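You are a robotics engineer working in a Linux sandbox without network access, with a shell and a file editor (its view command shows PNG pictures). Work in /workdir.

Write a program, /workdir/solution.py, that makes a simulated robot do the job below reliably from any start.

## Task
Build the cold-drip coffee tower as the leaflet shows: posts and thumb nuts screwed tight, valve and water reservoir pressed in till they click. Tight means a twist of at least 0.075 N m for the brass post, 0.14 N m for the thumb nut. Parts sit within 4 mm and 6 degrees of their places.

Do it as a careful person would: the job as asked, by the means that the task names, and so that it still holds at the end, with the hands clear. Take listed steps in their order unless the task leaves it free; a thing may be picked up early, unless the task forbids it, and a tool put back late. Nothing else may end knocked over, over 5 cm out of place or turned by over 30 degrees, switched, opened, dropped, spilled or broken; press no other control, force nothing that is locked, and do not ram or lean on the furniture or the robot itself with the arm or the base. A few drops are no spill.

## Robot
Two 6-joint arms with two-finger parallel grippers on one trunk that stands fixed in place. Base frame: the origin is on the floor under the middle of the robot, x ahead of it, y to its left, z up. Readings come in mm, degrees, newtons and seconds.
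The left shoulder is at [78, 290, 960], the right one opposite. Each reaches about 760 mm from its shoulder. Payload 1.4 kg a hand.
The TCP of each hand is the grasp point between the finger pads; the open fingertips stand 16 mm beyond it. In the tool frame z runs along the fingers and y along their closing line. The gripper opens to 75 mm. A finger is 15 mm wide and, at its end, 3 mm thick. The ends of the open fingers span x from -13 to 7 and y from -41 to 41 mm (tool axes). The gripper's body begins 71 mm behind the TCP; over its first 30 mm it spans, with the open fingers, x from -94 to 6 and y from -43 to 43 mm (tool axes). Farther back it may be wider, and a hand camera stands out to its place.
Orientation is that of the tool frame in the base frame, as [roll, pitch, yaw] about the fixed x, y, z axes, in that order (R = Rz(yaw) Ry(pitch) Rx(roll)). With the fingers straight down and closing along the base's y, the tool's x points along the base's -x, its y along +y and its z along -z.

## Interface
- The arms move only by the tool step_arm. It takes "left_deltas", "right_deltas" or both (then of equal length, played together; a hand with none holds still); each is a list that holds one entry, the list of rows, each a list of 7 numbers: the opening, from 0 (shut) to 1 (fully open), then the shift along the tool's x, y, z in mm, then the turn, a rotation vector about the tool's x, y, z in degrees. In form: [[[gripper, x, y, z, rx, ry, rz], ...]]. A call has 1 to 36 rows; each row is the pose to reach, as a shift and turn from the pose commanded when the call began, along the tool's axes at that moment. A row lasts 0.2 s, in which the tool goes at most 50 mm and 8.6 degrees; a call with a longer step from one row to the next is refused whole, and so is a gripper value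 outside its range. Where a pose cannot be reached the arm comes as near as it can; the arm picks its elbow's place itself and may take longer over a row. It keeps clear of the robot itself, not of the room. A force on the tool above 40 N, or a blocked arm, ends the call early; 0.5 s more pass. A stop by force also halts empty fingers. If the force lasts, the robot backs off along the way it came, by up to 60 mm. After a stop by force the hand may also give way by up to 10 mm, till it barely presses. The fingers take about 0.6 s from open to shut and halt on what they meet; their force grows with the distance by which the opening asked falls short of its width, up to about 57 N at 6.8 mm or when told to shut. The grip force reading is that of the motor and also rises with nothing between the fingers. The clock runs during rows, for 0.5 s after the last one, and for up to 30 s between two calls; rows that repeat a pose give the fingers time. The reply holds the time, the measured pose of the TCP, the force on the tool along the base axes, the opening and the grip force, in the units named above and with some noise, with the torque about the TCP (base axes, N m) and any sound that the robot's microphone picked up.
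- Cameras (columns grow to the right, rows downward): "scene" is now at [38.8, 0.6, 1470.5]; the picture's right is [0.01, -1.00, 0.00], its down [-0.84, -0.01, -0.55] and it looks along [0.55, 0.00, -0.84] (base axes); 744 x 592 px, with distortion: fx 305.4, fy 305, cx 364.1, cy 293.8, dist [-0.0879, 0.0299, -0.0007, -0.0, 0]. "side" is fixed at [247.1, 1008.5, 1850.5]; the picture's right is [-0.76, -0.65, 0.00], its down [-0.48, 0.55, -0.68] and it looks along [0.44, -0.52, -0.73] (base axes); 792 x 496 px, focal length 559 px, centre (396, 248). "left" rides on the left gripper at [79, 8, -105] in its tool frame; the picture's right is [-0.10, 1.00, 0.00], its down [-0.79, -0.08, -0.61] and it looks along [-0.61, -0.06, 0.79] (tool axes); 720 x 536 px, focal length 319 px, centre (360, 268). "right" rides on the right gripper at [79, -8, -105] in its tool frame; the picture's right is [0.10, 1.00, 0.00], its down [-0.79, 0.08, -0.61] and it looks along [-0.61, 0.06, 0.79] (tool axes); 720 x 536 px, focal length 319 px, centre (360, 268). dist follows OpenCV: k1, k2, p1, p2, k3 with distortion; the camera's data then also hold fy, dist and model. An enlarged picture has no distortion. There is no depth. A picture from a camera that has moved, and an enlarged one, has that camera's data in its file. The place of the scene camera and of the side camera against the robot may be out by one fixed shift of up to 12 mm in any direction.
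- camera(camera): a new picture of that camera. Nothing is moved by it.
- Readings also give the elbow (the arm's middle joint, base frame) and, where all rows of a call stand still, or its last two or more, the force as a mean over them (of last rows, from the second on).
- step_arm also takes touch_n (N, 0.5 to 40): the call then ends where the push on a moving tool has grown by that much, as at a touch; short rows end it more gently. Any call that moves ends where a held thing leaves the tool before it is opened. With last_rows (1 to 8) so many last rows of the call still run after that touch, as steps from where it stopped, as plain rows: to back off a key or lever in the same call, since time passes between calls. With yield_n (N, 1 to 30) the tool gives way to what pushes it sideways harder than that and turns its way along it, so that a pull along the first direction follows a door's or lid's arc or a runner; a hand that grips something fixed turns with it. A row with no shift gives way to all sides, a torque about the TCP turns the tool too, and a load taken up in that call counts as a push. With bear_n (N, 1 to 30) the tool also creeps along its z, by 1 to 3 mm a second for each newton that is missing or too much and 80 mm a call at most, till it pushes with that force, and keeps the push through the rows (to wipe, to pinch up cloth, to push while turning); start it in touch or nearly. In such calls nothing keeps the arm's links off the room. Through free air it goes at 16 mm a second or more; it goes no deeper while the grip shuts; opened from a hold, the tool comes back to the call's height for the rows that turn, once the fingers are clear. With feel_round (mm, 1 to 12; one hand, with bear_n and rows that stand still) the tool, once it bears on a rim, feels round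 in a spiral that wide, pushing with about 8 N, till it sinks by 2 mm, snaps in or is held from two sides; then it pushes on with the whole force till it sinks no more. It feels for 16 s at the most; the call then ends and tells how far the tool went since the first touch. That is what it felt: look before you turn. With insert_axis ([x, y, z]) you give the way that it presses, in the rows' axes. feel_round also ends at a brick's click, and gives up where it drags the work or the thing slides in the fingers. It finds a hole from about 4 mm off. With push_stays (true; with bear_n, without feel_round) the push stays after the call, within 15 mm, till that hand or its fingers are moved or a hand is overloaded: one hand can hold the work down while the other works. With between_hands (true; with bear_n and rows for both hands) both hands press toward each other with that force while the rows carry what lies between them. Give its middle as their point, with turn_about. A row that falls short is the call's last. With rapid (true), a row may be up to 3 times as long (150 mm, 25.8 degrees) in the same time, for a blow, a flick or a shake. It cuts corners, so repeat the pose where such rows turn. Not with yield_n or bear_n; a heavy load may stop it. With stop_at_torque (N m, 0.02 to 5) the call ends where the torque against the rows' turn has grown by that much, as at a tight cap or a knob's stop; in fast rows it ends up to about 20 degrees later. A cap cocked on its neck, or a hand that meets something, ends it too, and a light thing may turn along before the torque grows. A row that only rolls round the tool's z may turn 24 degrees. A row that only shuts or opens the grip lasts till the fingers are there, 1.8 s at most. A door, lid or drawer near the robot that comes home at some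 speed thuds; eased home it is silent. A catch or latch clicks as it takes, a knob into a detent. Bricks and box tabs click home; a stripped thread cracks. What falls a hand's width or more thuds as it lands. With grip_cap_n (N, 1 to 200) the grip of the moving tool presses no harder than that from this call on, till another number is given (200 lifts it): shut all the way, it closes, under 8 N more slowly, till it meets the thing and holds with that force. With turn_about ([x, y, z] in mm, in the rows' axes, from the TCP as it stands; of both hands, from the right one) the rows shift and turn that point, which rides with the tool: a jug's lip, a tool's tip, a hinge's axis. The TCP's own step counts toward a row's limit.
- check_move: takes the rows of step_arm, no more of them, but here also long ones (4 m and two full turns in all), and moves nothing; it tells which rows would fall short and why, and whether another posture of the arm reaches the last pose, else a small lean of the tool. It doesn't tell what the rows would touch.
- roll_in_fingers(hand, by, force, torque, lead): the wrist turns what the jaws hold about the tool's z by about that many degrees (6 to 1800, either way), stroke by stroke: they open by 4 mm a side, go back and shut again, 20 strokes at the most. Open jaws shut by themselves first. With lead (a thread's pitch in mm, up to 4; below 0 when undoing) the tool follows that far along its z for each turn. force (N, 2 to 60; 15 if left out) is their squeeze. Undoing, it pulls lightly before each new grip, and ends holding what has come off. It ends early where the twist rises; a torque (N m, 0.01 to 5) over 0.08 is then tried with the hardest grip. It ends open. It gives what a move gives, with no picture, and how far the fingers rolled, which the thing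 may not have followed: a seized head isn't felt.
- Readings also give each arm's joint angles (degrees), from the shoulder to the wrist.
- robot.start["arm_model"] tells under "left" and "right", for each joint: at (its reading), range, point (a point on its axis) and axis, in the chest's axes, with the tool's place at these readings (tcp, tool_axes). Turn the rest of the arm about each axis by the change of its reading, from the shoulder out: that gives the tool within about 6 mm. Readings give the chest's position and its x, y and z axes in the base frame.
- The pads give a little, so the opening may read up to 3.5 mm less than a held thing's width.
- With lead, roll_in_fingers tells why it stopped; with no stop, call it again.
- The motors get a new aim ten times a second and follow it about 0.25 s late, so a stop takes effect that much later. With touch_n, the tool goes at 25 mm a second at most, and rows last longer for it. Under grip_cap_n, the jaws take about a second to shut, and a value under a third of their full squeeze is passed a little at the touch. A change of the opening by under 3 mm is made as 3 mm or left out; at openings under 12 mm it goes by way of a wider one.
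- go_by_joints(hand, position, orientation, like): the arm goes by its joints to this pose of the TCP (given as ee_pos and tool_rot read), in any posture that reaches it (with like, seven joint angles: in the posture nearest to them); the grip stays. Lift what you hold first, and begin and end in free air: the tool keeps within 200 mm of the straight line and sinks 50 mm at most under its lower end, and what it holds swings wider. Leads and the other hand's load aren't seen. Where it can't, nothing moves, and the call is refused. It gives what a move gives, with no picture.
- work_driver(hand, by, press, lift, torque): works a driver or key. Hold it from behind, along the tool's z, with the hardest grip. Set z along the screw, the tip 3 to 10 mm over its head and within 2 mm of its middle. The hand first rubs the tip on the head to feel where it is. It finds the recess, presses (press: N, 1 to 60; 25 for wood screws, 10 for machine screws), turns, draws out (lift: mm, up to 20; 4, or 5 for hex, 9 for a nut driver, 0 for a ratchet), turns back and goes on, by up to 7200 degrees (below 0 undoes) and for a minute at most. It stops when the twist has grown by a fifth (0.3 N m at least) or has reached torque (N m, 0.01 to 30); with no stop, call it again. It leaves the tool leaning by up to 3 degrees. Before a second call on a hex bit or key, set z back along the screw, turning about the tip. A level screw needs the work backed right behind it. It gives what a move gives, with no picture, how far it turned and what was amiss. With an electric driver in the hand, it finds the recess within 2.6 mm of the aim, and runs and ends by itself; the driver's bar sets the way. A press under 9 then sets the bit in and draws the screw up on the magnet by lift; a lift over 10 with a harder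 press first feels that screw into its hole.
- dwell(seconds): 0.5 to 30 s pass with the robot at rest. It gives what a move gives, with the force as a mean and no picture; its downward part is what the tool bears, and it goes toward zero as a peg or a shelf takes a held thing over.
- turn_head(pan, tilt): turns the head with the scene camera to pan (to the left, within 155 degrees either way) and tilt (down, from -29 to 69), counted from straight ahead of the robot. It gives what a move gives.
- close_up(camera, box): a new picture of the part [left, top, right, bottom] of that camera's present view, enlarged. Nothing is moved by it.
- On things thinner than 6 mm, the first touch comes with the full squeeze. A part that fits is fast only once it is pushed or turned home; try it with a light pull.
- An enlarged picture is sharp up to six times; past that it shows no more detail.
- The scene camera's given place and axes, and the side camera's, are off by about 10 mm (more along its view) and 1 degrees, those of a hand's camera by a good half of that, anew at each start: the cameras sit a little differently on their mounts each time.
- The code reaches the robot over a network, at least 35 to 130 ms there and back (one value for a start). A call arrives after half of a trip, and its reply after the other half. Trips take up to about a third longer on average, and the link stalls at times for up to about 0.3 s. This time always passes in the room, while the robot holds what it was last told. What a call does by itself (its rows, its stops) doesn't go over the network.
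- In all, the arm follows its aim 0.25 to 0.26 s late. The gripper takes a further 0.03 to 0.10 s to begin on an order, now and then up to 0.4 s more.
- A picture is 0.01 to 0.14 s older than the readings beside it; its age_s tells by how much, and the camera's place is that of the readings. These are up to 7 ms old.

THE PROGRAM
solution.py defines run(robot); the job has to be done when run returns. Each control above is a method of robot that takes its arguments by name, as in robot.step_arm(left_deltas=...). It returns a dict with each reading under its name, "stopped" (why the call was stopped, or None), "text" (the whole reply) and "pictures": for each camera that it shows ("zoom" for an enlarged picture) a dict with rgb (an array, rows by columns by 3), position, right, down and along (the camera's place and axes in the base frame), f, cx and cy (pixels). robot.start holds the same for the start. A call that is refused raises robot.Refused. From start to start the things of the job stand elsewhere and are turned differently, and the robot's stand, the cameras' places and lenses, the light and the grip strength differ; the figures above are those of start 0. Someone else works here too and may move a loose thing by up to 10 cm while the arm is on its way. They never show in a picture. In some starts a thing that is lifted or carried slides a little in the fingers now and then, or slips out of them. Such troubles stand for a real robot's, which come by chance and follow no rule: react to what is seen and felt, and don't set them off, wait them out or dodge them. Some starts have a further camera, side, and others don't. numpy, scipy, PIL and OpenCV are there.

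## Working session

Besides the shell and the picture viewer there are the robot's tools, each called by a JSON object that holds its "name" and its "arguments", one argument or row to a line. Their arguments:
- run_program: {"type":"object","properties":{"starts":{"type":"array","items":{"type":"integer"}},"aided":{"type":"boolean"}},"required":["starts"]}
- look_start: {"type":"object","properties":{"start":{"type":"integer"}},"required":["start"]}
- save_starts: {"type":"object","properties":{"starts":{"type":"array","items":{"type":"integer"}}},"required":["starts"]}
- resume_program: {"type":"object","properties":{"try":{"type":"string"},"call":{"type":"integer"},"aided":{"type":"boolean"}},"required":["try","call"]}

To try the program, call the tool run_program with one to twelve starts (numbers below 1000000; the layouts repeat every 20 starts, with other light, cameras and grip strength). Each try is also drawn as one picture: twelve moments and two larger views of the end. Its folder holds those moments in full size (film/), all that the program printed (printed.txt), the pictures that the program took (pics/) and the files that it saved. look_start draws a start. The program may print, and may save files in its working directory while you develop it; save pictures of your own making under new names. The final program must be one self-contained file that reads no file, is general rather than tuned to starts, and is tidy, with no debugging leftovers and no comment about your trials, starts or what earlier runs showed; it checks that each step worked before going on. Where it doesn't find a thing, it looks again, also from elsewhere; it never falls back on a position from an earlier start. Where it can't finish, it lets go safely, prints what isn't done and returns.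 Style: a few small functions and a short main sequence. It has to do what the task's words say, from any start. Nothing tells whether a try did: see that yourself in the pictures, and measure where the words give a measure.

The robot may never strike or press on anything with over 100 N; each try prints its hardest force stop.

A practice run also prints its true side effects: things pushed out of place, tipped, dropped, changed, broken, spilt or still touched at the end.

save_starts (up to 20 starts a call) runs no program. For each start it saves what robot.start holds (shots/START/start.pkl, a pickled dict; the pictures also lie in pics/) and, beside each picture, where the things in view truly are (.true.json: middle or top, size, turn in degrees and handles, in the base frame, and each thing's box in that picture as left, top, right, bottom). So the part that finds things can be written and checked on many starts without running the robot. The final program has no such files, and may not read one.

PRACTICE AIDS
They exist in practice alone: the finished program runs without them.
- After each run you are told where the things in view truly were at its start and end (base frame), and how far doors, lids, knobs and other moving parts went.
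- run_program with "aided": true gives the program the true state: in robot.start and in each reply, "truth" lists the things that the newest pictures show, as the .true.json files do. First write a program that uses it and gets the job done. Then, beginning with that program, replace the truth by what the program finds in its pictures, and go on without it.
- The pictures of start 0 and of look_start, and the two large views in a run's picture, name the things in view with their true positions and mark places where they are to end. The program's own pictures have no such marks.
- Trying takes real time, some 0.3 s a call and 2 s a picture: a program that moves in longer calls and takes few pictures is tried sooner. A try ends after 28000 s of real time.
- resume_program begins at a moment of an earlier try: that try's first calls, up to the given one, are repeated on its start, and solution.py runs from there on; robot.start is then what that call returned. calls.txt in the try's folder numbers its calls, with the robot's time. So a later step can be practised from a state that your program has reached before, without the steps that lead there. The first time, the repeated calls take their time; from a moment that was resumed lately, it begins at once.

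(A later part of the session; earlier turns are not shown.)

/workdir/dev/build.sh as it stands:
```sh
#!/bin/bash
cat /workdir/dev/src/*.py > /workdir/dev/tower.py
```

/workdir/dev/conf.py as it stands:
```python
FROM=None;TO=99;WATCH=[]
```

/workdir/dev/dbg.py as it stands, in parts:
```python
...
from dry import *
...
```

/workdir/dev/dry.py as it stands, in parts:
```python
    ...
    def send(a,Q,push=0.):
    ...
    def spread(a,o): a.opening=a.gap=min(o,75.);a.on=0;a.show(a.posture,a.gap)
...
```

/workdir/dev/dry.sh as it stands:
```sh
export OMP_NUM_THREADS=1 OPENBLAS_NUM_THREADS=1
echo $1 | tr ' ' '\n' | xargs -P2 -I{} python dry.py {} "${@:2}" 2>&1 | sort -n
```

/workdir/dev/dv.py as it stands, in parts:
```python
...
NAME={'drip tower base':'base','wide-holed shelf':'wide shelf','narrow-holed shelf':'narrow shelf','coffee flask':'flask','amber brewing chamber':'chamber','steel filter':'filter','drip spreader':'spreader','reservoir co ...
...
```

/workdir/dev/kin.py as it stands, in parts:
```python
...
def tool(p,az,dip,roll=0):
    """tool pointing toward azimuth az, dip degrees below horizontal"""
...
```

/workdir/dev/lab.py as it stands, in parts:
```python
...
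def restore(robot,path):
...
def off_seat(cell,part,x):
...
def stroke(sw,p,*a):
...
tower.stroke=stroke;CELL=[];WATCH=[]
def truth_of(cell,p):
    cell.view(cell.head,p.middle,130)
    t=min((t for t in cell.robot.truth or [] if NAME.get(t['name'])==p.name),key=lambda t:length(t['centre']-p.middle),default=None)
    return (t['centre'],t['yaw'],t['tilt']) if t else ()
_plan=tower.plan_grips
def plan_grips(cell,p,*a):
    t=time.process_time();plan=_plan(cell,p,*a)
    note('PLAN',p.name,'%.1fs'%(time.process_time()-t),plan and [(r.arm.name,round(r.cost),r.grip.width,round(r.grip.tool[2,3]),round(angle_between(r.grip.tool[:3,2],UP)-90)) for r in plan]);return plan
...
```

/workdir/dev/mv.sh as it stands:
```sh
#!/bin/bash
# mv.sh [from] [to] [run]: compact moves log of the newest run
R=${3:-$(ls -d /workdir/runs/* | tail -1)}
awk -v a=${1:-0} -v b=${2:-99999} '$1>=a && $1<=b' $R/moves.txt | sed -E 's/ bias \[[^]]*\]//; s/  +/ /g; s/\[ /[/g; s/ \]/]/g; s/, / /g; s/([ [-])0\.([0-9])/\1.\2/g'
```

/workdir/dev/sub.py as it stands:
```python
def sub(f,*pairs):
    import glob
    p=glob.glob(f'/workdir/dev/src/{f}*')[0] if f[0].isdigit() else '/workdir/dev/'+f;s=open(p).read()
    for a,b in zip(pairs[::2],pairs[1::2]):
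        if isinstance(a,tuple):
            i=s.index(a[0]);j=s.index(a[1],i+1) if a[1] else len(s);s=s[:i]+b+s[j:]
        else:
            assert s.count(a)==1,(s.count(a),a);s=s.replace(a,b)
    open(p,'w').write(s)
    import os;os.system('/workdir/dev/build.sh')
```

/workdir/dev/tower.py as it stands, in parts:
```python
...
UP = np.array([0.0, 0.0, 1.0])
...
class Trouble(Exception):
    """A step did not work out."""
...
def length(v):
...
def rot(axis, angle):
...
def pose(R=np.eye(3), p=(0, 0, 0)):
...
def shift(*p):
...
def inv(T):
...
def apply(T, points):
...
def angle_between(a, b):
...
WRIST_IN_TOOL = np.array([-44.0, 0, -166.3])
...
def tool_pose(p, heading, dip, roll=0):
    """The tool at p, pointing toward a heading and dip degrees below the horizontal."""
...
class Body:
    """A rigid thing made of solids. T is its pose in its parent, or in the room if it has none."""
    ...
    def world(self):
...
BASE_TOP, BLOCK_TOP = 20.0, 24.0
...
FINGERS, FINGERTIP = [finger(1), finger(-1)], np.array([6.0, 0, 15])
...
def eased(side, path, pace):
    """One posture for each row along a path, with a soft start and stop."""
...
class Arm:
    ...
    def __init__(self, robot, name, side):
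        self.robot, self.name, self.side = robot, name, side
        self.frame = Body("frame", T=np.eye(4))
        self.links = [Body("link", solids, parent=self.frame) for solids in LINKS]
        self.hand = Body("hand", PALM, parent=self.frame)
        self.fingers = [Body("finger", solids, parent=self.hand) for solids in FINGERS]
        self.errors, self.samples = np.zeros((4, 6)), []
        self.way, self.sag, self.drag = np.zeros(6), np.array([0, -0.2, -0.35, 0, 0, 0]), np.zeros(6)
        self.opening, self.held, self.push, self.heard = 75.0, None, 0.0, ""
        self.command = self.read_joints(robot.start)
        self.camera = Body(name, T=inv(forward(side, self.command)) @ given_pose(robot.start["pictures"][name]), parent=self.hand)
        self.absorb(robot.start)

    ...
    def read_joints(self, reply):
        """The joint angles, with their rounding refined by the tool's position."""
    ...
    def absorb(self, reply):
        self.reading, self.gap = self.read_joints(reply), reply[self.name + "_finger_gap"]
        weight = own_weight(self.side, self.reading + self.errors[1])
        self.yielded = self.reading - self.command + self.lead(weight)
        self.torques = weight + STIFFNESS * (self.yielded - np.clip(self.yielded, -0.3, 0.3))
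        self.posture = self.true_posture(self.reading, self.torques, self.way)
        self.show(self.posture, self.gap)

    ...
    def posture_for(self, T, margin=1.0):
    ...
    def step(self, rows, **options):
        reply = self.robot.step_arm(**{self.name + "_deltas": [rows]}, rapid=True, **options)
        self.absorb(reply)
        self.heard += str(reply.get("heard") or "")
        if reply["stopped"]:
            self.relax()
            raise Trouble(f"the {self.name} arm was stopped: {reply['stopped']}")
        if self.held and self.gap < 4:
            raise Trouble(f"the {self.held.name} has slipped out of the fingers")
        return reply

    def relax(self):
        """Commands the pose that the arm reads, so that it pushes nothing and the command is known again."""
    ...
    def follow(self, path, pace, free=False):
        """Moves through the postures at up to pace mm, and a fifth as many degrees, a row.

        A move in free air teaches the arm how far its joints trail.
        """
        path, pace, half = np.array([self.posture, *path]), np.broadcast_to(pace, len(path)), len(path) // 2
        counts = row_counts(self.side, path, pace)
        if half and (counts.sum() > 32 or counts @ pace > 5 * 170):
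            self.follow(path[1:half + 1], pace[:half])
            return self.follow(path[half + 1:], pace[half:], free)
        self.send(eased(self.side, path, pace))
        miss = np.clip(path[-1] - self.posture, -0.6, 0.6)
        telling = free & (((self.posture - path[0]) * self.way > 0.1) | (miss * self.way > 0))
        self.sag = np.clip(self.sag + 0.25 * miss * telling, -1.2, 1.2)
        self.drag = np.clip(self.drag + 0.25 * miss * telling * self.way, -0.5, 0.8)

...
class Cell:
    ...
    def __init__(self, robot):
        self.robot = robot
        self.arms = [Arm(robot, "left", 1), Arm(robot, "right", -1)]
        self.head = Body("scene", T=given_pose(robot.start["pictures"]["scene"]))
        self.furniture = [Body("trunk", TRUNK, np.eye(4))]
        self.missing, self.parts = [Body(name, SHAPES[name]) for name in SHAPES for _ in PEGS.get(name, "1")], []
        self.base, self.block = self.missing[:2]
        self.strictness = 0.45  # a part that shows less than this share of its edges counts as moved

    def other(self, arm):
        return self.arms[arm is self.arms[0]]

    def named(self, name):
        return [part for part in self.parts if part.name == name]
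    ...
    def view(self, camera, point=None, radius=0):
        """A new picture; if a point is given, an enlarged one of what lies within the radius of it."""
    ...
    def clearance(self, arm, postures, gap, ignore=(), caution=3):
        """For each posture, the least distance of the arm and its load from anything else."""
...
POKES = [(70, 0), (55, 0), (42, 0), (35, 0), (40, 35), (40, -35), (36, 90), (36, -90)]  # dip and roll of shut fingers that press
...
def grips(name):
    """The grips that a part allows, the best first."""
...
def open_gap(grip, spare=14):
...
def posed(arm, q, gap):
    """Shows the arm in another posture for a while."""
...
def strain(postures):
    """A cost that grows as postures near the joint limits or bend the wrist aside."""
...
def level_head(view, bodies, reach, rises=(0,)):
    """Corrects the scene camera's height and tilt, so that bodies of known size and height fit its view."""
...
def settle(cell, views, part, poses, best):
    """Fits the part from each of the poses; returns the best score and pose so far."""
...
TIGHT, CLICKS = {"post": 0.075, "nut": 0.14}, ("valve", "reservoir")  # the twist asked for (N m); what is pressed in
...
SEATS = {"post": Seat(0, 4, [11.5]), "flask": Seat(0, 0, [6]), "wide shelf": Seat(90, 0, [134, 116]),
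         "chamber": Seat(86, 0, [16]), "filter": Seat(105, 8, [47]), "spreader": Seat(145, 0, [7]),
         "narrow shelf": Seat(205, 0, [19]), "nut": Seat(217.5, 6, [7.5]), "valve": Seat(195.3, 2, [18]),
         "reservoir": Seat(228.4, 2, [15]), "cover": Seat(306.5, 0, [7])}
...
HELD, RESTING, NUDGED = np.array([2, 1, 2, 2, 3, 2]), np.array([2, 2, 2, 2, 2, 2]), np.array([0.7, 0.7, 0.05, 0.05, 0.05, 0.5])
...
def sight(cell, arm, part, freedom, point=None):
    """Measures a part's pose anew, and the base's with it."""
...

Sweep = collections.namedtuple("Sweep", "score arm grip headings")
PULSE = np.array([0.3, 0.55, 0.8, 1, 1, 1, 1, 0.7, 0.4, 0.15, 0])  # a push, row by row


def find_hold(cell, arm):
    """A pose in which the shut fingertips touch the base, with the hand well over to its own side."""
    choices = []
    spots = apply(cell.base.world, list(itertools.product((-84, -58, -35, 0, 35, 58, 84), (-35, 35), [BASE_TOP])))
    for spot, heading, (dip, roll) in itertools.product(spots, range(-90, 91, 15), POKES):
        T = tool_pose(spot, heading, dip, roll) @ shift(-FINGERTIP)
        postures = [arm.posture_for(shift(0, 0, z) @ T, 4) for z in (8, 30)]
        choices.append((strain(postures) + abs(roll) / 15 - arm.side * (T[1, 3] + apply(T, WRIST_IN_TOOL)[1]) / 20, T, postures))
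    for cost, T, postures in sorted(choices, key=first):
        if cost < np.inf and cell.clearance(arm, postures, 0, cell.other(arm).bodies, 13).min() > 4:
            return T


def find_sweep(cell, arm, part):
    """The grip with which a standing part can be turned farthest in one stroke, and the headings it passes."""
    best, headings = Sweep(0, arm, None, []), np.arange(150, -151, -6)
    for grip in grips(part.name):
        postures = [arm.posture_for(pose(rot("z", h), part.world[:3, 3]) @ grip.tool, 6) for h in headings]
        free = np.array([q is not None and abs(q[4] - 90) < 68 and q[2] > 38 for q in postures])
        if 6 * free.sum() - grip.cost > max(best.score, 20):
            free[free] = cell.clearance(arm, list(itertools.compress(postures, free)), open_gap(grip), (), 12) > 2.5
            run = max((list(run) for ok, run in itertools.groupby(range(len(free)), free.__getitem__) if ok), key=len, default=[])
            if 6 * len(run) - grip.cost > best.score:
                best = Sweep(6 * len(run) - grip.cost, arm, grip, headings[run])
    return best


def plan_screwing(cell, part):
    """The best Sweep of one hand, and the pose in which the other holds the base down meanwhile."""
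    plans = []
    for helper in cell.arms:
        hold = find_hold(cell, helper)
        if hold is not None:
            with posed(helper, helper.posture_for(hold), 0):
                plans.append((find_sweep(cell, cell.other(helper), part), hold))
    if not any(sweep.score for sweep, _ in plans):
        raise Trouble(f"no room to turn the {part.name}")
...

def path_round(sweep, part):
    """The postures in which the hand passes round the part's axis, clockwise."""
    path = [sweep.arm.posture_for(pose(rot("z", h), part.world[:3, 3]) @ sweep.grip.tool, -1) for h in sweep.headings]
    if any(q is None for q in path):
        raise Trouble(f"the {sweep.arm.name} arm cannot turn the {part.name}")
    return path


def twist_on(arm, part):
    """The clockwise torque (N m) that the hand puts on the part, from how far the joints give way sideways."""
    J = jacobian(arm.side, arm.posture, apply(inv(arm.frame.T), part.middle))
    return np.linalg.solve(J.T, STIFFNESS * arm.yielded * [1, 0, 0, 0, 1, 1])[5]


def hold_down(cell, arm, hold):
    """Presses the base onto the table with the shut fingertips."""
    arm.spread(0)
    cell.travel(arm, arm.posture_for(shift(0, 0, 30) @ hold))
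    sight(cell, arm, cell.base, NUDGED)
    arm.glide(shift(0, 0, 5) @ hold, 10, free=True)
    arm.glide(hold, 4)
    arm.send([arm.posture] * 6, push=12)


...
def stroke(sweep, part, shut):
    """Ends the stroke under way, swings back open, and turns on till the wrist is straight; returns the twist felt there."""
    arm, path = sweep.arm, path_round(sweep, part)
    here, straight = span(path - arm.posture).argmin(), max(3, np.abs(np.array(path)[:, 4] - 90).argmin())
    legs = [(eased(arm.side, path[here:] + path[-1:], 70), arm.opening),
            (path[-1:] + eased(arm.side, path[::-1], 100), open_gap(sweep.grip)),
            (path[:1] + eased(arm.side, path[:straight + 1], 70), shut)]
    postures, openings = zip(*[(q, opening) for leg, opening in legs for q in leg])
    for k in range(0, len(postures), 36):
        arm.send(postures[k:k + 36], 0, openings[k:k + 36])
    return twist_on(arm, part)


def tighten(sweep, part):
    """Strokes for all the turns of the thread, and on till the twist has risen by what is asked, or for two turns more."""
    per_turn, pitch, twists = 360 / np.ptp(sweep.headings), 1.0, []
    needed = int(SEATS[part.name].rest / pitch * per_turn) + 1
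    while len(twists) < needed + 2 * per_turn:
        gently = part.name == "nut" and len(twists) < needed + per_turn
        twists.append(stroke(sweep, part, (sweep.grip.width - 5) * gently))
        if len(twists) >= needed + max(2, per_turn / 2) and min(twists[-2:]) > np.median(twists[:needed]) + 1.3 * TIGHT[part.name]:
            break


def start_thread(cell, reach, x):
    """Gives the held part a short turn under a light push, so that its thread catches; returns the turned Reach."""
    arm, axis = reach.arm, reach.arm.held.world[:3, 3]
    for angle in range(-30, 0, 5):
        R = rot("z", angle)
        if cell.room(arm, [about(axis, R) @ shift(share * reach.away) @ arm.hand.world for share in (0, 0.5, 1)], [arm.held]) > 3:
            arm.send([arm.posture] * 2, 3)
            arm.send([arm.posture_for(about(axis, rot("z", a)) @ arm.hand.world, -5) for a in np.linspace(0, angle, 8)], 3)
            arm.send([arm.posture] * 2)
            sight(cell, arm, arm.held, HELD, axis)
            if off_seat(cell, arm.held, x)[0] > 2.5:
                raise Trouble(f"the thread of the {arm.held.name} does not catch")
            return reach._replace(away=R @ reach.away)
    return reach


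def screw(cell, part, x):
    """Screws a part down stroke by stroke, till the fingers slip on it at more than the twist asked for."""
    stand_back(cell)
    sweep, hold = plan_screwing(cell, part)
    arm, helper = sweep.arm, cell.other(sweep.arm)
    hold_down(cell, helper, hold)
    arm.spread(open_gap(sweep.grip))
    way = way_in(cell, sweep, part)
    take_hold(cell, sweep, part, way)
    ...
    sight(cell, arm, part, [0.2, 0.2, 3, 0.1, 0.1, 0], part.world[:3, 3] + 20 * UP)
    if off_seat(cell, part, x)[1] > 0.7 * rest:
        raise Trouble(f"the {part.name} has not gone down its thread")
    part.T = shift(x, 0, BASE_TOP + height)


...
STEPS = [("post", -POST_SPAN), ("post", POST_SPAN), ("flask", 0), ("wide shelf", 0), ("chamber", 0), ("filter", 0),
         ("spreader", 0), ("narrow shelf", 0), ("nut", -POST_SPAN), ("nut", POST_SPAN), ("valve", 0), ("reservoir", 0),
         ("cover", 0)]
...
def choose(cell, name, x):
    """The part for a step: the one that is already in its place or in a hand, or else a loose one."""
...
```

```bash
cd /workdir/dev; cat src/60_survey.py
```

```text
# ---------------------------------------------------------------- finding things

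ON_TABLE, LOOSE = np.array([8, 8, 0.05, 0.02, 0.02, 6]), np.array([8, 8, 0.3, 1, 1, 10])
SEEN = 0.52  # the share of its edges that a part shows when it is there


def level_head(view, bodies, reach, rises=(0,)):
    """Corrects the scene camera's height and tilt, so that bodies of known size and height fit its view."""
    movers, trials = [view.camera] + bodies, []
    starts, pixels = [body.T for body in movers], [view.project(body.middle) for body in bodies]
    for rise in rises:
        view.camera.T = shift(0, 0, rise) @ starts[0]
        for body, body.T, pixel in zip(bodies, starts[1:], pixels):
            body.T = shift(view.point_at(pixel, body.middle[2]) - body.middle) @ body.T
        unknowns = [Unknown(body, [60, 60, *(ON_TABLE if stands(body) else LOOSE)[2:]], body.middle) for body in bodies]
        matches = fit(itertools.product([view], bodies), unknowns + [Unknown(view.camera, [0, 0, 15, 0.5, 0.5, 0])], bodies, reach)
        trials.append((agreement(matches), [body.T for body in movers]))
    score, poses = max(trials, key=first)
    for body, T in zip(movers, poses):
        body.T = T
    return score


def find_table(view):
    """The table's rim, from where its green top ends in a picture as seen from above."""
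    step, best = 4, (-np.inf, None)
    x, y = np.mgrid[-340:1300:step, -1100:1100:step]
    redness = np.clip(lookup(view.lab, *view.project(np.dstack([x, y, TABLE + 0 * x])).transpose(2, 0, 1))[..., 1], -8, 8)
    rim = TABLE_EDGES[0].edges(None, 2 * step)
    for yaw in np.arange(-60, 60, 1.5):
        T, template = pose(rot("z", yaw)) @ shift(0, 350, 0), np.zeros((240, 320), np.float32)
        for outside in range(-14, 15, step):
            cells = apply(T, rim[:, :3] + outside * np.cross(rim[:, 3:], UP))[:, :2] / step + (120.5, 160.5)
            np.add.at(template, tuple(cells.astype(int).clip(0, (239, 319)).T), np.sign(outside))
        _, score, _, (column, row) = cv2.minMaxLoc(cv2.matchTemplate(redness, template, cv2.TM_CCORR))
        best = max(best, (score, shift(x[row + 120, 0], y[0, column + 160], TABLE) @ T), key=first)
    return Body("table", TABLE_EDGES, best[1])


def stands(body):
    return body.T[2, 2] > 0.99 and body.name not in ("valve", "reservoir")


def refine(views, body, poses, others, reach):
    """Fits a body from each of the poses; yields each Match while the body is in the pose that it led to."""
    for body.T in poses:
        unknown = Unknown(body, ON_TABLE if stands(body) else LOOSE, body.middle)
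        yield fit(itertools.product(views, [body]), [unknown], others, reach)[body]


def jiggled(part, count, size):
    """The part's pose, and others near it on the table."""
    moves = DICE.normal(0, size, (count, 3)) * (np.arange(count) > 0)[:, None]
    return [shift(x, y, 0) @ about(part.middle, rot("z", yaw)) @ part.T for x, y, yaw in moves]


def furnish(cell, view, rises):
    """Finds the table, and with it the counter and the two leaflets."""
    table = find_table(view)
    leaflets = [Body("leaflet", FURNITURE["leaflet"], table.T @ place) for place in LEAFLETS]
    if rises:
        level_head(view, [table, leaflets[1]], 24, rises)
    for body in [table] + leaflets:
        poses = [body.T @ shift(x, 0, 0) for x in range(-24, 25, 8)]
        body.T = max(((m.share, body.T) for m in refine([view], body, poses, cell.parts, 10)), key=first)[1]
    cell.furniture[1:] = [Body(name, FURNITURE[name], table.T) for name in ("table", "counter")] + leaflets


def table_spots(cell):
    return apply(cell.furniture[1].T, [(x, y, 0) for x in range(25, 480, 90) for y in range(-45, -570 - x, -90)])


@functools.cache
def restings(name):
    """The poses in which a part can rest on a table: the upright ones, and all others."""
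    if name not in PINCHES:
        return [pose(rot("z", yaw)) for yaw in range(-180, 180 if name == "block" else 0, 5)], []
    profile, poses = SHAPES[name][0].loops[0], []
    hull = ConvexHull(np.vstack([profile, profile * (-1, 1)]))
    for ends, (outward, upward, offset) in zip(hull.points[hull.simplices], hull.equations):
        if outward > -1e-6 and upward > -0.99 and length(ends[0] - ends[1]) > 15:
            T = pose(rot("y", np.degrees(np.arctan2(outward, -upward))), -offset * UP)
            T = shift(-apply(T, SHAPES[name][0].box.mean(0)) * (1, 1, 0)) @ T
            poses += [pose(rot("z", yaw)) @ T for yaw in range(0, 360, 360 if upward > 0.99 else 4 if name == "post" else 15)]
    return [np.eye(4)], poses


def likeness(view, part, spots):
    """How like the part's own, from 0 to 1, the colour is where the view should show it; the spots show the table's."""
    colour = view.colour(0.85 * part.skin()[::3, :3] + 0.15 * part.middle) - view.colour(spots)
    return 1 / (1 + (max(length((colour - TINTS[part.name]) * (0.3, 1.3, 1)) - 8, 0) / 15) ** 2)


def guesses(view, part, spots, poses):
    """The likeliest places of the part in these poses, each within 55 mm of one of the spots."""
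    found = []
    for spot in spots[view.shows(spots, -50)]:
        here = []
        for T in poses:
            part.T = shift(spot) @ T
            outline = Outline(view, part, [])
            if len(outline) > 30:
                scores, level = outline.votes(55 * view.scale(spot))
                _, score, _, best = cv2.minMaxLoc(scores)
                pixel = view.project(part.middle) + level * (np.array(best) - len(scores) // 2)
                part.T = shift(view.point_at(pixel, part.middle[2]) - part.middle) @ part.T
                here.append((-score * likeness(view, part, spots), part.T))
        found += sorted(here, key=first)[:5]
    return [T for _, T in sorted(found, key=first)[:14]]


def is_possible(cell, part):
    """Whether the part is over the table and not inside something else."""
    others = [body for body in cell.movables if part not in body.chain()]
    return (cell.furniture[1].distance(np.array([[*part.middle[:2], TABLE - 5]]))[0] < 5
            and apart([part], others + cell.furniture) > -4 and all(length(part.middle - other.middle) > 12 for other in others))


def settle(cell, views, part, poses, best):
    """Fits the part from each of the poses; returns the best score and pose so far."""
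    for match in refine(views, part, poses, cell.movables, 4):
        if match.points > 40 and match.share > best[0] and is_possible(cell, part):
            tints = [likeness(view, part, table_spots(cell)) for view in views if view.shows(part.middle)]
            best = max(best, (match.share * max(tints, default=0), part.T), key=first)
    part.T = best[1]
    return best


def locate(cell, views, part, enough=SEEN):
    """Looks for a missing part: where it was, on the block, in the tower, and then all over the table."""
    places = [] if part.T is None else [part.T]
    places += [cell.block.T @ shift(peg) for peg in PEGS.get(part.name, []) if cell.block in cell.parts]
    best = settle(cell, views, part, places, (0, part.T))
    for poses in restings(part.name):
        if best[0] < enough + 0.05:
            best = settle(cell, views, part, [T for view in views for T in guesses(view, part, table_spots(cell), poses)], best)
            for size in (6, 3, 2) if best[0] > 0.2 else ():
                best = settle(cell, views, part, jiggled(part, 12, size), best)
    print(part.name, round(best[0], 2), end="; ")
    if best[0] > enough:
        cell.missing.remove(part)
        cell.parts.append(part)
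        for view in views:
            view.erase(part)


def survey(cell, view):
    """Finds the furniture and the parts in a panorama, and corrects the scene camera by them."""
    furnish(cell, view, range(-30, 31, 10))
    locate(cell, [view], cell.base, 0.3)
    if not cell.parts:
        raise Trouble("the base is not in sight")
    level_head(view, cell.parts, 4, range(-24, 25, 6))
    for part in list(cell.missing):
        locate(cell, [view], part)
    level_head(view, cell.parts, 4)
    furnish(cell, view, ())


def overview(cell, arm):
    """A view of the table from a hand's camera, which stays valid after the arm has gone again."""
    middle = apply(cell.furniture[1].T, (220, -330 + 110 * arm.side, 0)) + DICE.normal(0, 40, 3) * (1, 1, 0)
    heading = bearing(middle - arm_root(arm.side))
    tools = (tool_pose(middle, heading, dip) @ shift(-CAMERA_IN_TOOL - distance * unit([-0.4, 0, 1]))
             for distance in (480, 420, 360) for dip in range(75, 30, -10))
    postures = (arm.posture_for(T, 6) for T in tools)
    cell.travel(arm, next((q for q in postures if q is not None and cell.clearance(arm, [q], 75)[0] > 30), None))
    view = cell.panorama(arm.camera, table_spots(cell))
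    cell.refit([view], {}, 3, 10)
    view.camera = Body("still", T=arm.camera.world)
    cell.park(arm)
    return view


def review(cell):
    """Checks that the loose parts are still where they were, and looks for those that are not, also from the hands."""
    views = [cell.panorama(cell.head, table_spots(cell))]
    loose = [part for part in cell.parts if part.parent is None]
    matches = cell.refit(views, {part: NUDGED for part in loose}, reach=4)
    for part in loose:
        if matches[part].points > 40 and matches[part].share < 0.42:
            cell.lose(part)
    for arm, enough in ((None, SEEN), *((arm, SEEN - 0.08) for arm in cell.arms if not arm.held)):
        with contextlib.suppress(NoWay):
            views += [overview(cell, arm)] if arm and cell.missing else []
        for part in cell.parts if cell.missing else ():
            views[-1].erase(part)
        for part in list(cell.missing):
            locate(cell, views, part, enough)
```

```bash
cd /workdir/dev; cp cells_old/34.pkl cells/34.pkl; cat > e1.py <<'E'
from sub import sub
sub('40',
'''        self.opening, self.held, self.push, self.heard = 75.0, None, 0.0, ""
''','''        self.opening, self.held, self.push, self.heard, self.partner = 75.0, None, 0.0, "", None
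''',
'''        self.reading, self.gap = self.read_joints(reply), reply[self.name + "_finger_gap"]
''','''        self.reading, self.gap = self.read_joints(reply), reply[self.name + "_finger_gap"]
        self.twist = reply[self.name + "_ft_torque"][2]
''',
'''            self.relax()
            raise Trouble(f"the {self.name} arm was stopped''','''            self.partner.absorb(reply)
            self.relax()
            self.partner.relax()
            raise Trouble(f"the {self.name} arm was stopped''',
'''        self.send(eased(self.side, path, pace))
''','''        self.send(eased(self.side, path, pace))
        if np.abs(self.yielded).max() > 12:
            self.relax()
            raise Trouble(f"the {self.name} arm is off its course")
''')
sub('45','''        self.head = Body("scene"''','''        self.arms[0].partner, self.arms[1].partner = self.arms[::-1]
        self.head = Body("scene"''',
'''    def other(self, arm):
        return self.arms[arm is self.arms[0]]

''','')
sub('80',('Sweep = coll','def path_round'),'''Sweep = collections.namedtuple("Sweep", "score arm grip headings")
HOLD_SPOTS = [(0, 0), (30, 40), (55, 35), (84, 35)]  # held down near its middle, the base turns least easily
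PITCH = 1.0
PULSE = np.array([0.3, 0.55, 0.8, 1, 1, 1, 1, 0.7, 0.4, 0.15, 0])  # a push, row by row


def find_hold(cell, arm, x, y):
    """A pose in which the shut fingertips touch the base that far from its middle, with the hand over to its own side."""
    choices = []
    spots = apply(cell.base.world, list(itertools.product({-x, x}, {-y, y}, [BASE_TOP])))
    for spot, heading, (dip, roll) in itertools.product(spots, range(-90, 91, 15), POKES):
        T = tool_pose(spot, heading, dip, roll) @ shift(-FINGERTIP)
        postures = [arm.posture_for(shift(0, 0, z) @ T, 4) for z in (8, 30)]
        choices.append((strain(postures) + abs(roll) / 15 - arm.side * (T[1, 3] + apply(T, WRIST_IN_TOOL)[1]) / 20, T, postures))
    for cost, T, postures in sorted(choices, key=first):
        if cost < np.inf and cell.clearance(arm, postures, 0, arm.partner.bodies, 13).min() > 4:
            return T


def find_sweep(cell, arm, part):
    """The best grip for turning a standing part, for its leverage and the length of its stroke, and the headings it passes."""
    def score(count):
        return 50 * np.log(count - 1) + 10 * grip.width - grip.cost if count > 5 else 0

    best, headings = Sweep(0, arm, None, []), np.arange(150, -151, -6)
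    for grip in grips(part.name):
        postures = [arm.posture_for(pose(rot("z", h), part.world[:3, 3]) @ grip.tool, 6) for h in headings]
        free = np.array([q is not None and abs(q[4] - 90) < 68 and q[2] > 38 for q in postures])
        if score(free.sum()) > best.score:
            free[free] = cell.clearance(arm, list(itertools.compress(postures, free)), open_gap(grip), (), 12) > 2.5
            run = max((list(run) for ok, run in itertools.groupby(range(len(free)), free.__getitem__) if ok), key=len, default=[])
            best = max(best, Sweep(score(len(run)), arm, grip, headings[run]), key=first)
    return best


def plan_screwing(cell, part):
    """The best Sweep of one hand, and the pose in which the other holds the base down meanwhile."""
    plans = []
    for helper, (x, y) in itertools.product(cell.arms, HOLD_SPOTS):
        hold = find_hold(cell, helper, x, y)
        if hold is not None:
            with posed(helper, helper.posture_for(hold), 0):
                sweep = find_sweep(cell, helper.partner, part)
            plans += [(sweep.score - 0.6 * x, sweep, hold)] if sweep.score else []
    if not plans:
        raise Trouble(f"no room to turn the {part.name}")
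    return max(plans, key=first)[1:]


''',('def twist_on','def hold_down'),'',
'    return twist_on(arm, part)','    return arm.twist',
('def tighten','def start_thread'),'''def tighten(cell, sweep, part):
    """Strokes till the twist has risen by what is asked, or two turns past the thread's length; tells whether it rose."""
    arm, width, twists, per_turn = sweep.arm, sweep.grip.width, [], 360 / np.ptp(sweep.headings)
    needed = SEATS[part.name].rest / PITCH * per_turn
    for count in range(1, int(needed + 2 * per_turn) + 2):
        shut = max(width - 3.3 - 0.7 * max(count - needed - 2, 0), 0) if part.name == "nut" else 0
        twists.append(stroke(sweep, part, shut))
        if arm.gap < width - 2.4:
            raise Trouble(f"the fingers have come off the {part.name}")
        last = 2 if count > needed else 3
        if count >= last and min(twists[-last:]) > np.clip(np.median(twists), 0, 0.04) + TIGHT[part.name]:
            return True
        if count % 5 == 0:
            arm.spread(open_gap(sweep.grip))
            sight(cell, arm, part, NUDGED / 4)
            arm.spread(shut)
    return False


''',
'    tighten(sweep, part)\n','    tight = tighten(cell, sweep, part)\n',
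'''    if off_seat(cell, part, x)[1] > 0.7 * rest:
''','''    if off_seat(cell, part, x)[1] > (0.7 * rest if tight else 1.2):
''')
import re,glob
for p in glob.glob('src/*.py'):
    s=open(p).read();t=re.sub(r'(cell|self)\.other\(([\w.]+)\)',r'\2.partner',s)
    if t!=s: open(p,'w').write(t)
E
python3 e1.py; ./build.sh; grep -n "\.other(" src/*.py lab.py dry.py dbg.py exp3.py; cat > t47.py <<'E'
"""screwing plans in all layouts"""
from lab import *
import lab
lab.note=lambda *a:None
for s in map(int,sys.argv[1:]):
    cell=restore(None,f'cells/{s}.pkl');out=[];t0=time.time()
    for n,x in STEPS[:10]:
        part=choose(cell,n,x);part.parent=cell.base;part.T=shift(x,0,BASE_TOP+SEATS[n].height+SEATS[n].rest*(n in TIGHT))
        if n in TIGHT:
            try:
                sw,h=plan_screwing(cell,part);p=apply(inv(cell.base.world)@h,FINGERTIP);q=np.array(path_round(sw,part))
                out.append(f"{sw.arm.name[0]}{np.ptp(sw.headings):3d} w{sw.grip.width:.0f} z{sw.grip.tool[2,3]:3.0f} d{angle_between(sw.grip.tool[:3,2],UP)-90:3.0f} h{p[0]*np.sign(x):3.0f} q{np.abs(q[:,4]-90).min():2.0f}|")
            except Trouble as e: out.append(str(e))
        part.T=shift(x,0,BASE_TOP+SEATS[n].height)
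    print(s,'%2.0fs'%(time.time()-t0),*out)
E
export OMP_NUM_THREADS=1 OPENBLAS_NUM_THREADS=1; seq 20 39 | xargs -P2 -n5 python3 t47.py | sort -n
```

```text
lab.py:94:    return cell.refit([cell.view(a.camera),cell.view(cell.other(a).camera,point,80),cell.view(cell.head,point,100)],free)
20 21s l 48 w16 z 71 d 20 h -0 q15| r 84 w11 z126 d 20 h  0 q 2| l 90 w22 z 17 d 20 h-30 q 0| r102 w22 z 17 d 20 h-30 q 2|
21 27s l 72 w16 z 71 d 20 h  0 q 1| r 48 w16 z 71 d 20 h-30 q 3| l108 w22 z 19 d 45 h-30 q 1| r126 w22 z 19 d 38 h-30 q 3|
22 24s l102 w11 z171 d 30 h -0 q 1| r 30 w16 z 71 d 20 h -0 q 2| l 96 w22 z 18 d 30 h-30 q 1| r120 w22 z 17 d 20 h-30 q 2|
23 31s l 96 w11 z126 d 20 h-30 q 2| r 96 w11 z171 d 45 h  0 q 2| l108 w22 z 16 d 10 h-55 q 2| r138 w22 z 18 d 30 h-30 q 3|
24 24s l102 w11 z170 d 10 h  0 q 2| r144 w11 z172 d 60 h  0 q 0| l 96 w22 z 14 d  0 h-30 q 2| r120 w22 z 19 d 45 h-30 q 0|
25 24s l 36 w16 z 71 d 20 h  0 q33| r102 w11 z126 d 30 h-30 q 0| l102 w22 z 19 d 38 h-30 q 2| r108 w22 z 17 d 20 h-30 q 0|
26 22s l 66 w16 z 71 d 20 h-55 q 3| r 78 w11 z126 d 30 h  0 q 3| l102 w22 z 16 d 10 h-55 q 4| r102 w22 z 17 d 20 h-30 q 3|
27 20s l144 w11 z172 d 60 h  0 q 1| r 48 w16 z 71 d 20 h-30 q 1| l120 w22 z 20 d 52 h-30 q 2| r 84 w22 z 14 d  0 h-30 q 1|
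28 21s l 96 w16 z 71 d 20 h-30 q 3| r108 w11 z126 d 30 h -0 q 3| l 90 w22 z 17 d 20 h-30 q 3| r114 w22 z 17 d 20 h-30 q 4|
29 19s l 36 w16 z 71 d 20 h -0 q 0| r108 w11 z126 d 30 h-30 q 1| l 96 w22 z 16 d 10 h-30 q 0| r 96 w22 z 17 d 20 h-30 q 1|
30 17s l 54 w16 z 71 d 20 h-30 q 1| r102 w11 z171 d 30 h -0 q 3| l 78 w22 z 14 d  0 h-30 q 1| r108 w22 z 17 d 20 h-30 q 4|
31 17s l108 w16 z 71 d 20 h-30 q 4| l 78 w11 z172 d 60 h 30 q 1| l138 w22 z 19 d 38 h-30 q 3| l108 w22 z 19 d 45 h 30 q 2|
32 20s l108 w11 z126 d 30 h -0 q 3| r 54 w16 z 71 d 20 h-84 q 3| l114 w22 z 17 d 20 h-30 q 4| r 90 w22 z 16 d 10 h-30 q 3|
33 19s l 84 w11 z170 d  0 h -0 q 2| r102 w11 z171 d 20 h  0 q 3| l 90 w22 z 16 d 10 h-30 q 2| r 90 w22 z 17 d 20 h-30 q 3|
34 17s l 54 w16 z 71 d 20 h -0 q 5| r 78 w11 z126 d 30 h  0 q 2| l 90 w22 z 16 d 10 h-30 q 3| l 90 w22 z 19 d 45 h 30 q 2|
35 19s l 72 w16 z 71 d 20 h  0 q 2| r 96 w11 z170 d 10 h-30 q 1| l 96 w22 z 17 d 20 h-30 q 2| r 96 w22 z 14 d  0 h-30 q 1|
36 22s l120 w16 z 71 d 20 h-30 q 3| r 84 w11 z126 d 30 h  0 q 1| l114 w22 z 17 d 20 h-55 q 3| r114 w22 z 17 d 20 h-30 q 2|
37 25s l 90 w16 z 71 d 20 h  0 q 0| r114 w11 z171 d 30 h-30 q 0| l114 w22 z 17 d 20 h-30 q 0| r108 w22 z 19 d 45 h-30 q 0|
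38 28s l 36 w16 z 71 d 20 h -0 q34| r 72 w16 z 71 d 20 h-55 q 1| l114 w22 z 20 d 52 h-30 q 2| r126 w22 z 17 d 20 h-30 q 2|
39 20s l 72 w16 z 71 d 20 h  0 q 1| r 90 w11 z126 d 30 h -0 q 2| l 96 w22 z 17 d 20 h-30 q 1| r114 w22 z 17 d 20 h-30 q 3|
```

```bash
cd /workdir/dev; sed -i 's/cell.other(a)/a.partner/' lab.py; grep -H "left the tool\|thud" ../runs/02[3-8]*/odd.txt | cut -c9-90; for rn in $(grep -H "left the tool" ../runs/02[3-8]*/odd.txt | sed -E 's#../runs/([^/]*)/odd.txt:([0-9]+).*#\1:\2#'); do r=${rn%:*}; n=${rn#*:}; echo == $rn; ./mv.sh $((n-4)) $((n+1)) ../runs/$r | cut -c1-210 | sed -E 's/lag \[[^]]*\] [-+0]*//'; done; sed -n 1,201p src/30_vision.py | grep -n "def \|class " 
```

```text
023_start27/odd.txt:1143 step_arm stopped in row 4 (left hand): the held thing lef
023_start28/odd.txt:859 step_arm heard: thud
023_start28/odd.txt:859 step_arm stopped in row 14 (left hand): the held thing lef
025_start28/odd.txt:1160 step_arm heard: crash, thud, thud, thud, thud
025_start28/odd.txt:1160 step_arm stopped in row 22 (right hand): the held thing l
025_start28/odd.txt:1161 go_by_joints heard: thud, thud, thud, thud
028_start41/odd.txt:782 step_arm stopped in row 7 (right hand): the held thing lef
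028_start54/odd.txt:677 step_arm stopped in row 6 (right hand): the held thing lef
== 023_start27:1143
1139 1540.3 l 7 p [332. 470.6 1016.7]  gap 19.2 27.0 F [-.2 .4 2.7] [.03 .07 -.01]
1142 LOOK .65 ['left' 'scene' 'right'] left [.24 .31 -.2] .09 right [-.28 .88 -.17] .05 | base 447,0.66 [0. -.06 .01] [-0. -0. .08] | nut 240,0.59 [.8 .05 .38] [.7 1.14 -.42]
1142 ## nut aside .5 height 4.9 turned 1.1
1144 ## TROUBLE the left arm was stopped: stopped in row 4 (left hand): the held thing left the tool; the commanded pose is now the measured one ['hold_over' 'glide' 'follow' 'send' 'step' 'step']
== 023_start28:859
856 LOOK .62 ['left' 'scene' 'right'] left [-.65 -1.05 1.4] .43 right [-.75 -1.18 .57] .21 | base 339,0.51 [-1.04 .86 .02] [.17 .05 .57] | nut 202,0.59 [-.69 -.36 .71] [1.2 -2.77 -.57]
856 ## nut aside 1.5 height 5.7 turned 2.7
856 ## TROUBLE the nut does not go in ['run' 'do_step' 'do_step' 'mount' 'set_in' 'pass_gate']
857 1239.0 r 15 p [200. -552.7 1292.]  gap 74.9 .1 F [.6 .3 1.1] [-.04 .03 .02]
858 1241.5 l 9 p [519.3 181.5 1007.9]  gap 21.4 31.6 F [-2.3 .8 -8.0] [-.26 .03 .05]
860 ## TROUBLE the left arm was stopped: stopped in row 14 (left hand): the held thing left the tool; the commanded pose is now the measured one ['park' 'travel' 'follow' 'send' 'step' 'step']
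== 025_start28:1160
1157 ## TROUBLE the right arm was stopped: stopped in row 4 (right hand): the arm was blocked; the commanded pose is now the measured one ['do_step' 'mount' 'press_home' 'send' 'step' 'step']
1158 1791.4 l 11 p [202.8 550.6 1298.9]  gap 74.9 .1 F [-.5 .4 -1.7] [.04 -.02 -.01]
1159 1793.8 r 9 p [559.3 87.4 996.4]  gap 30.7 50.5 F [.6 1.6 -7.3] [.14 -.14 .03]
1161 ## TROUBLE the right arm was stopped: stopped in row 22 (right hand): the held thing left the tool; the commanded pose is now the measured one ['travel' 'follow' 'follow' 'send' 'step' 'step']
== 028_start41:782
778 1494.2 r 33 p [519.7 -63. 1000.7]  gap 20.7 46.8 F [1.0 1.5 .5] [-.11 .04 -.03]
778 ## twist .02 126 21.8
779 1502.1 r 33 p [519.4 -63.4 1000.8]  gap 20.7 41.6 F [-.3 .9 1.1] [-.14 .03 .02]
779 ## twist .04 126 21.8
780 1510.0 r 33 p [518. -61.7 1000.5]  gap 21.0 43.2 F [2.6 -1.2 .8] [-.01 .15 .6]
780 ## twist .63 126 21.8
781 1517.9 r 33 p [520.3 -60.6 1001.2]  gap 20.7 45.9 F [2.3 -.2 .4] [.01 -.03 .51]
781 ## twist .73 126 21.8
783 ## TROUBLE the right arm was stopped: stopped in row 7 (right hand): the held thing left the tool; the commanded pose is now the measured one ['tighten' 'stroke' 'stroke' 'send' 'step' 'step']
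== 028_start54:677
673 LOOK .75 ['right' 'scene'] right [.76 -.69 -1.12] .26 | base 569,0.69 [-.19 .07 -0.] [-.01 -.03 .14] | narrow shelf 289,0.88 [-.03 -.09 -.05] [-.02 .01 .04]
674 1068.7 r 5 p [375.8 194.8 778.7]  gap 43.6 .0 F [-1.3 -2.3 1.6] [-.04 .0 .0]
675 1070.4 r 6 p [383. 204.8 759.1]  gap 43.6 .0 F [-.4 .1 .7] [-.06 .04 -.02]
676 1071.8 r 1 p [382.9 204.7 758.5]  gap 29.2 27.7 F [-.98 -1.33 .34] [.01 -.02 -.01]
678 ## TROUBLE the right arm was stopped: stopped in row 6 (right hand): the held thing left the tool; the commanded pose is now the measured one ['comes_up' 'glide' 'follow' 'send' 'step' 'step']
6:def given_pose(picture):
11:def lookup(image, u, v):
15:class View:
18:    def __init__(self, picture, camera):
28:    def project(self, points):
32:    def point_at(self, pixel, height):
38:    def scale(self, point):
42:    def shows(self, points, border=5):
46:    def colour(self, points):
50:    def directions(self, level):
59:    def erase(self, body):
65:class Outline:
68:    def __init__(self, view, body, others):
84:    def __len__(self):
87:    def votes(self, reach):
100:    def match_whole(self, reach):
109:    def match_each(self, reach):
125:    def errors(self, slack):
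134:    def gradient(self, points):
143:class Unknown:
146:    def __init__(self, body, spread, pivot=None):
151:    def step(self, change):
156:    def jacobian(self, outline, points, gradient):
165:def solve(outlines, unknowns, slacks):
181:def fit(sightings, unknowns, others, reach):
196:def agreement(matches, enough=250, unseen=0.0):
```

```bash
cd /workdir/dev; cat > e2.py <<'E'
from sub import sub
sub('60',
'''    best = settle(cell, views, part, places, (0, part.T))
''','''    places += [cell.base.T @ shift(x, 0, BASE_TOP + sum(SEATS[name][:1 + (name != "filter")]))
               for name, x in STEPS if name == part.name and cell.base in cell.parts]
    best = settle(cell, views, part, places, (0, part.T))
''',
'''    if not cell.parts:
        raise Trouble("the base is not in sight")
    level_head(view, cell.parts, 4, range(-24, 25, 6))
''','''    level_head(view, cell.parts or cell.furniture[3:], 4, range(-24, 25, 6))
''',
'''    level_head(view, cell.parts, 4)
''','''    level_head(view, cell.parts or cell.furniture[3:], 4)
''')
sub('lab.py',('def truth_of','_plan=tower'),'''def truth_of(cell,p):
    cell.view(cell.head);out=[]
    for n in {'base':0,'post':0,p.name:0}:
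        t=min((t for t in cell.robot.truth or [] if NAME.get(t['name'])==n),key=lambda t:length(t['centre']-p.middle),default=None)
        if t: out+=[n,*(t['centre'][:2] if n=='base' else t['centre'][2:]),t['yaw'],t['tilt'] or '']
    return out
''')
E
python3 e2.py; echo "FROM=None;TO=99;WATCH=['post','nut']" > conf.py; ./dry.sh "24" post nut
```

```text
bash: ./dry.sh: Permission denied
```

```bash
cd /workdir/dev; chmod +x dry.sh; ./dry.sh "24 25" post nut; (nohup ./dry.sh "$(seq 20 39 | tr '\n' ' ' | sed 's/ $//')" > dry_all.txt 2>&1 &)
```

```text
24 474s poR+(the fingers have com)+(the fingers have com)+(the fingers have com)[no free way for the left arm @[park, travel, find]] poR+(the fingers have com)+(no free way for the )+(no free way for the )[no free way for the right ar @[park, travel, find]] nuR+(the fingers have com)+(the fingers have com)+(the fingers have com)96 nuR+(the fingers have com)+(the fingers have com)120
25 375s poL+(the fingers have com)+(the fingers have com)+(the fingers have com)[the fingers have come off th @[screw, tighten]] poR+(the fingers have com)+(no free way for the )+(no free way for the )[the fingers have come off th @[screw, tighten]] nuL+(the fingers have com)+(no free way for the )+(the fingers have com)102 nuR+(the fingers have com)+(the fingers have com)108
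```

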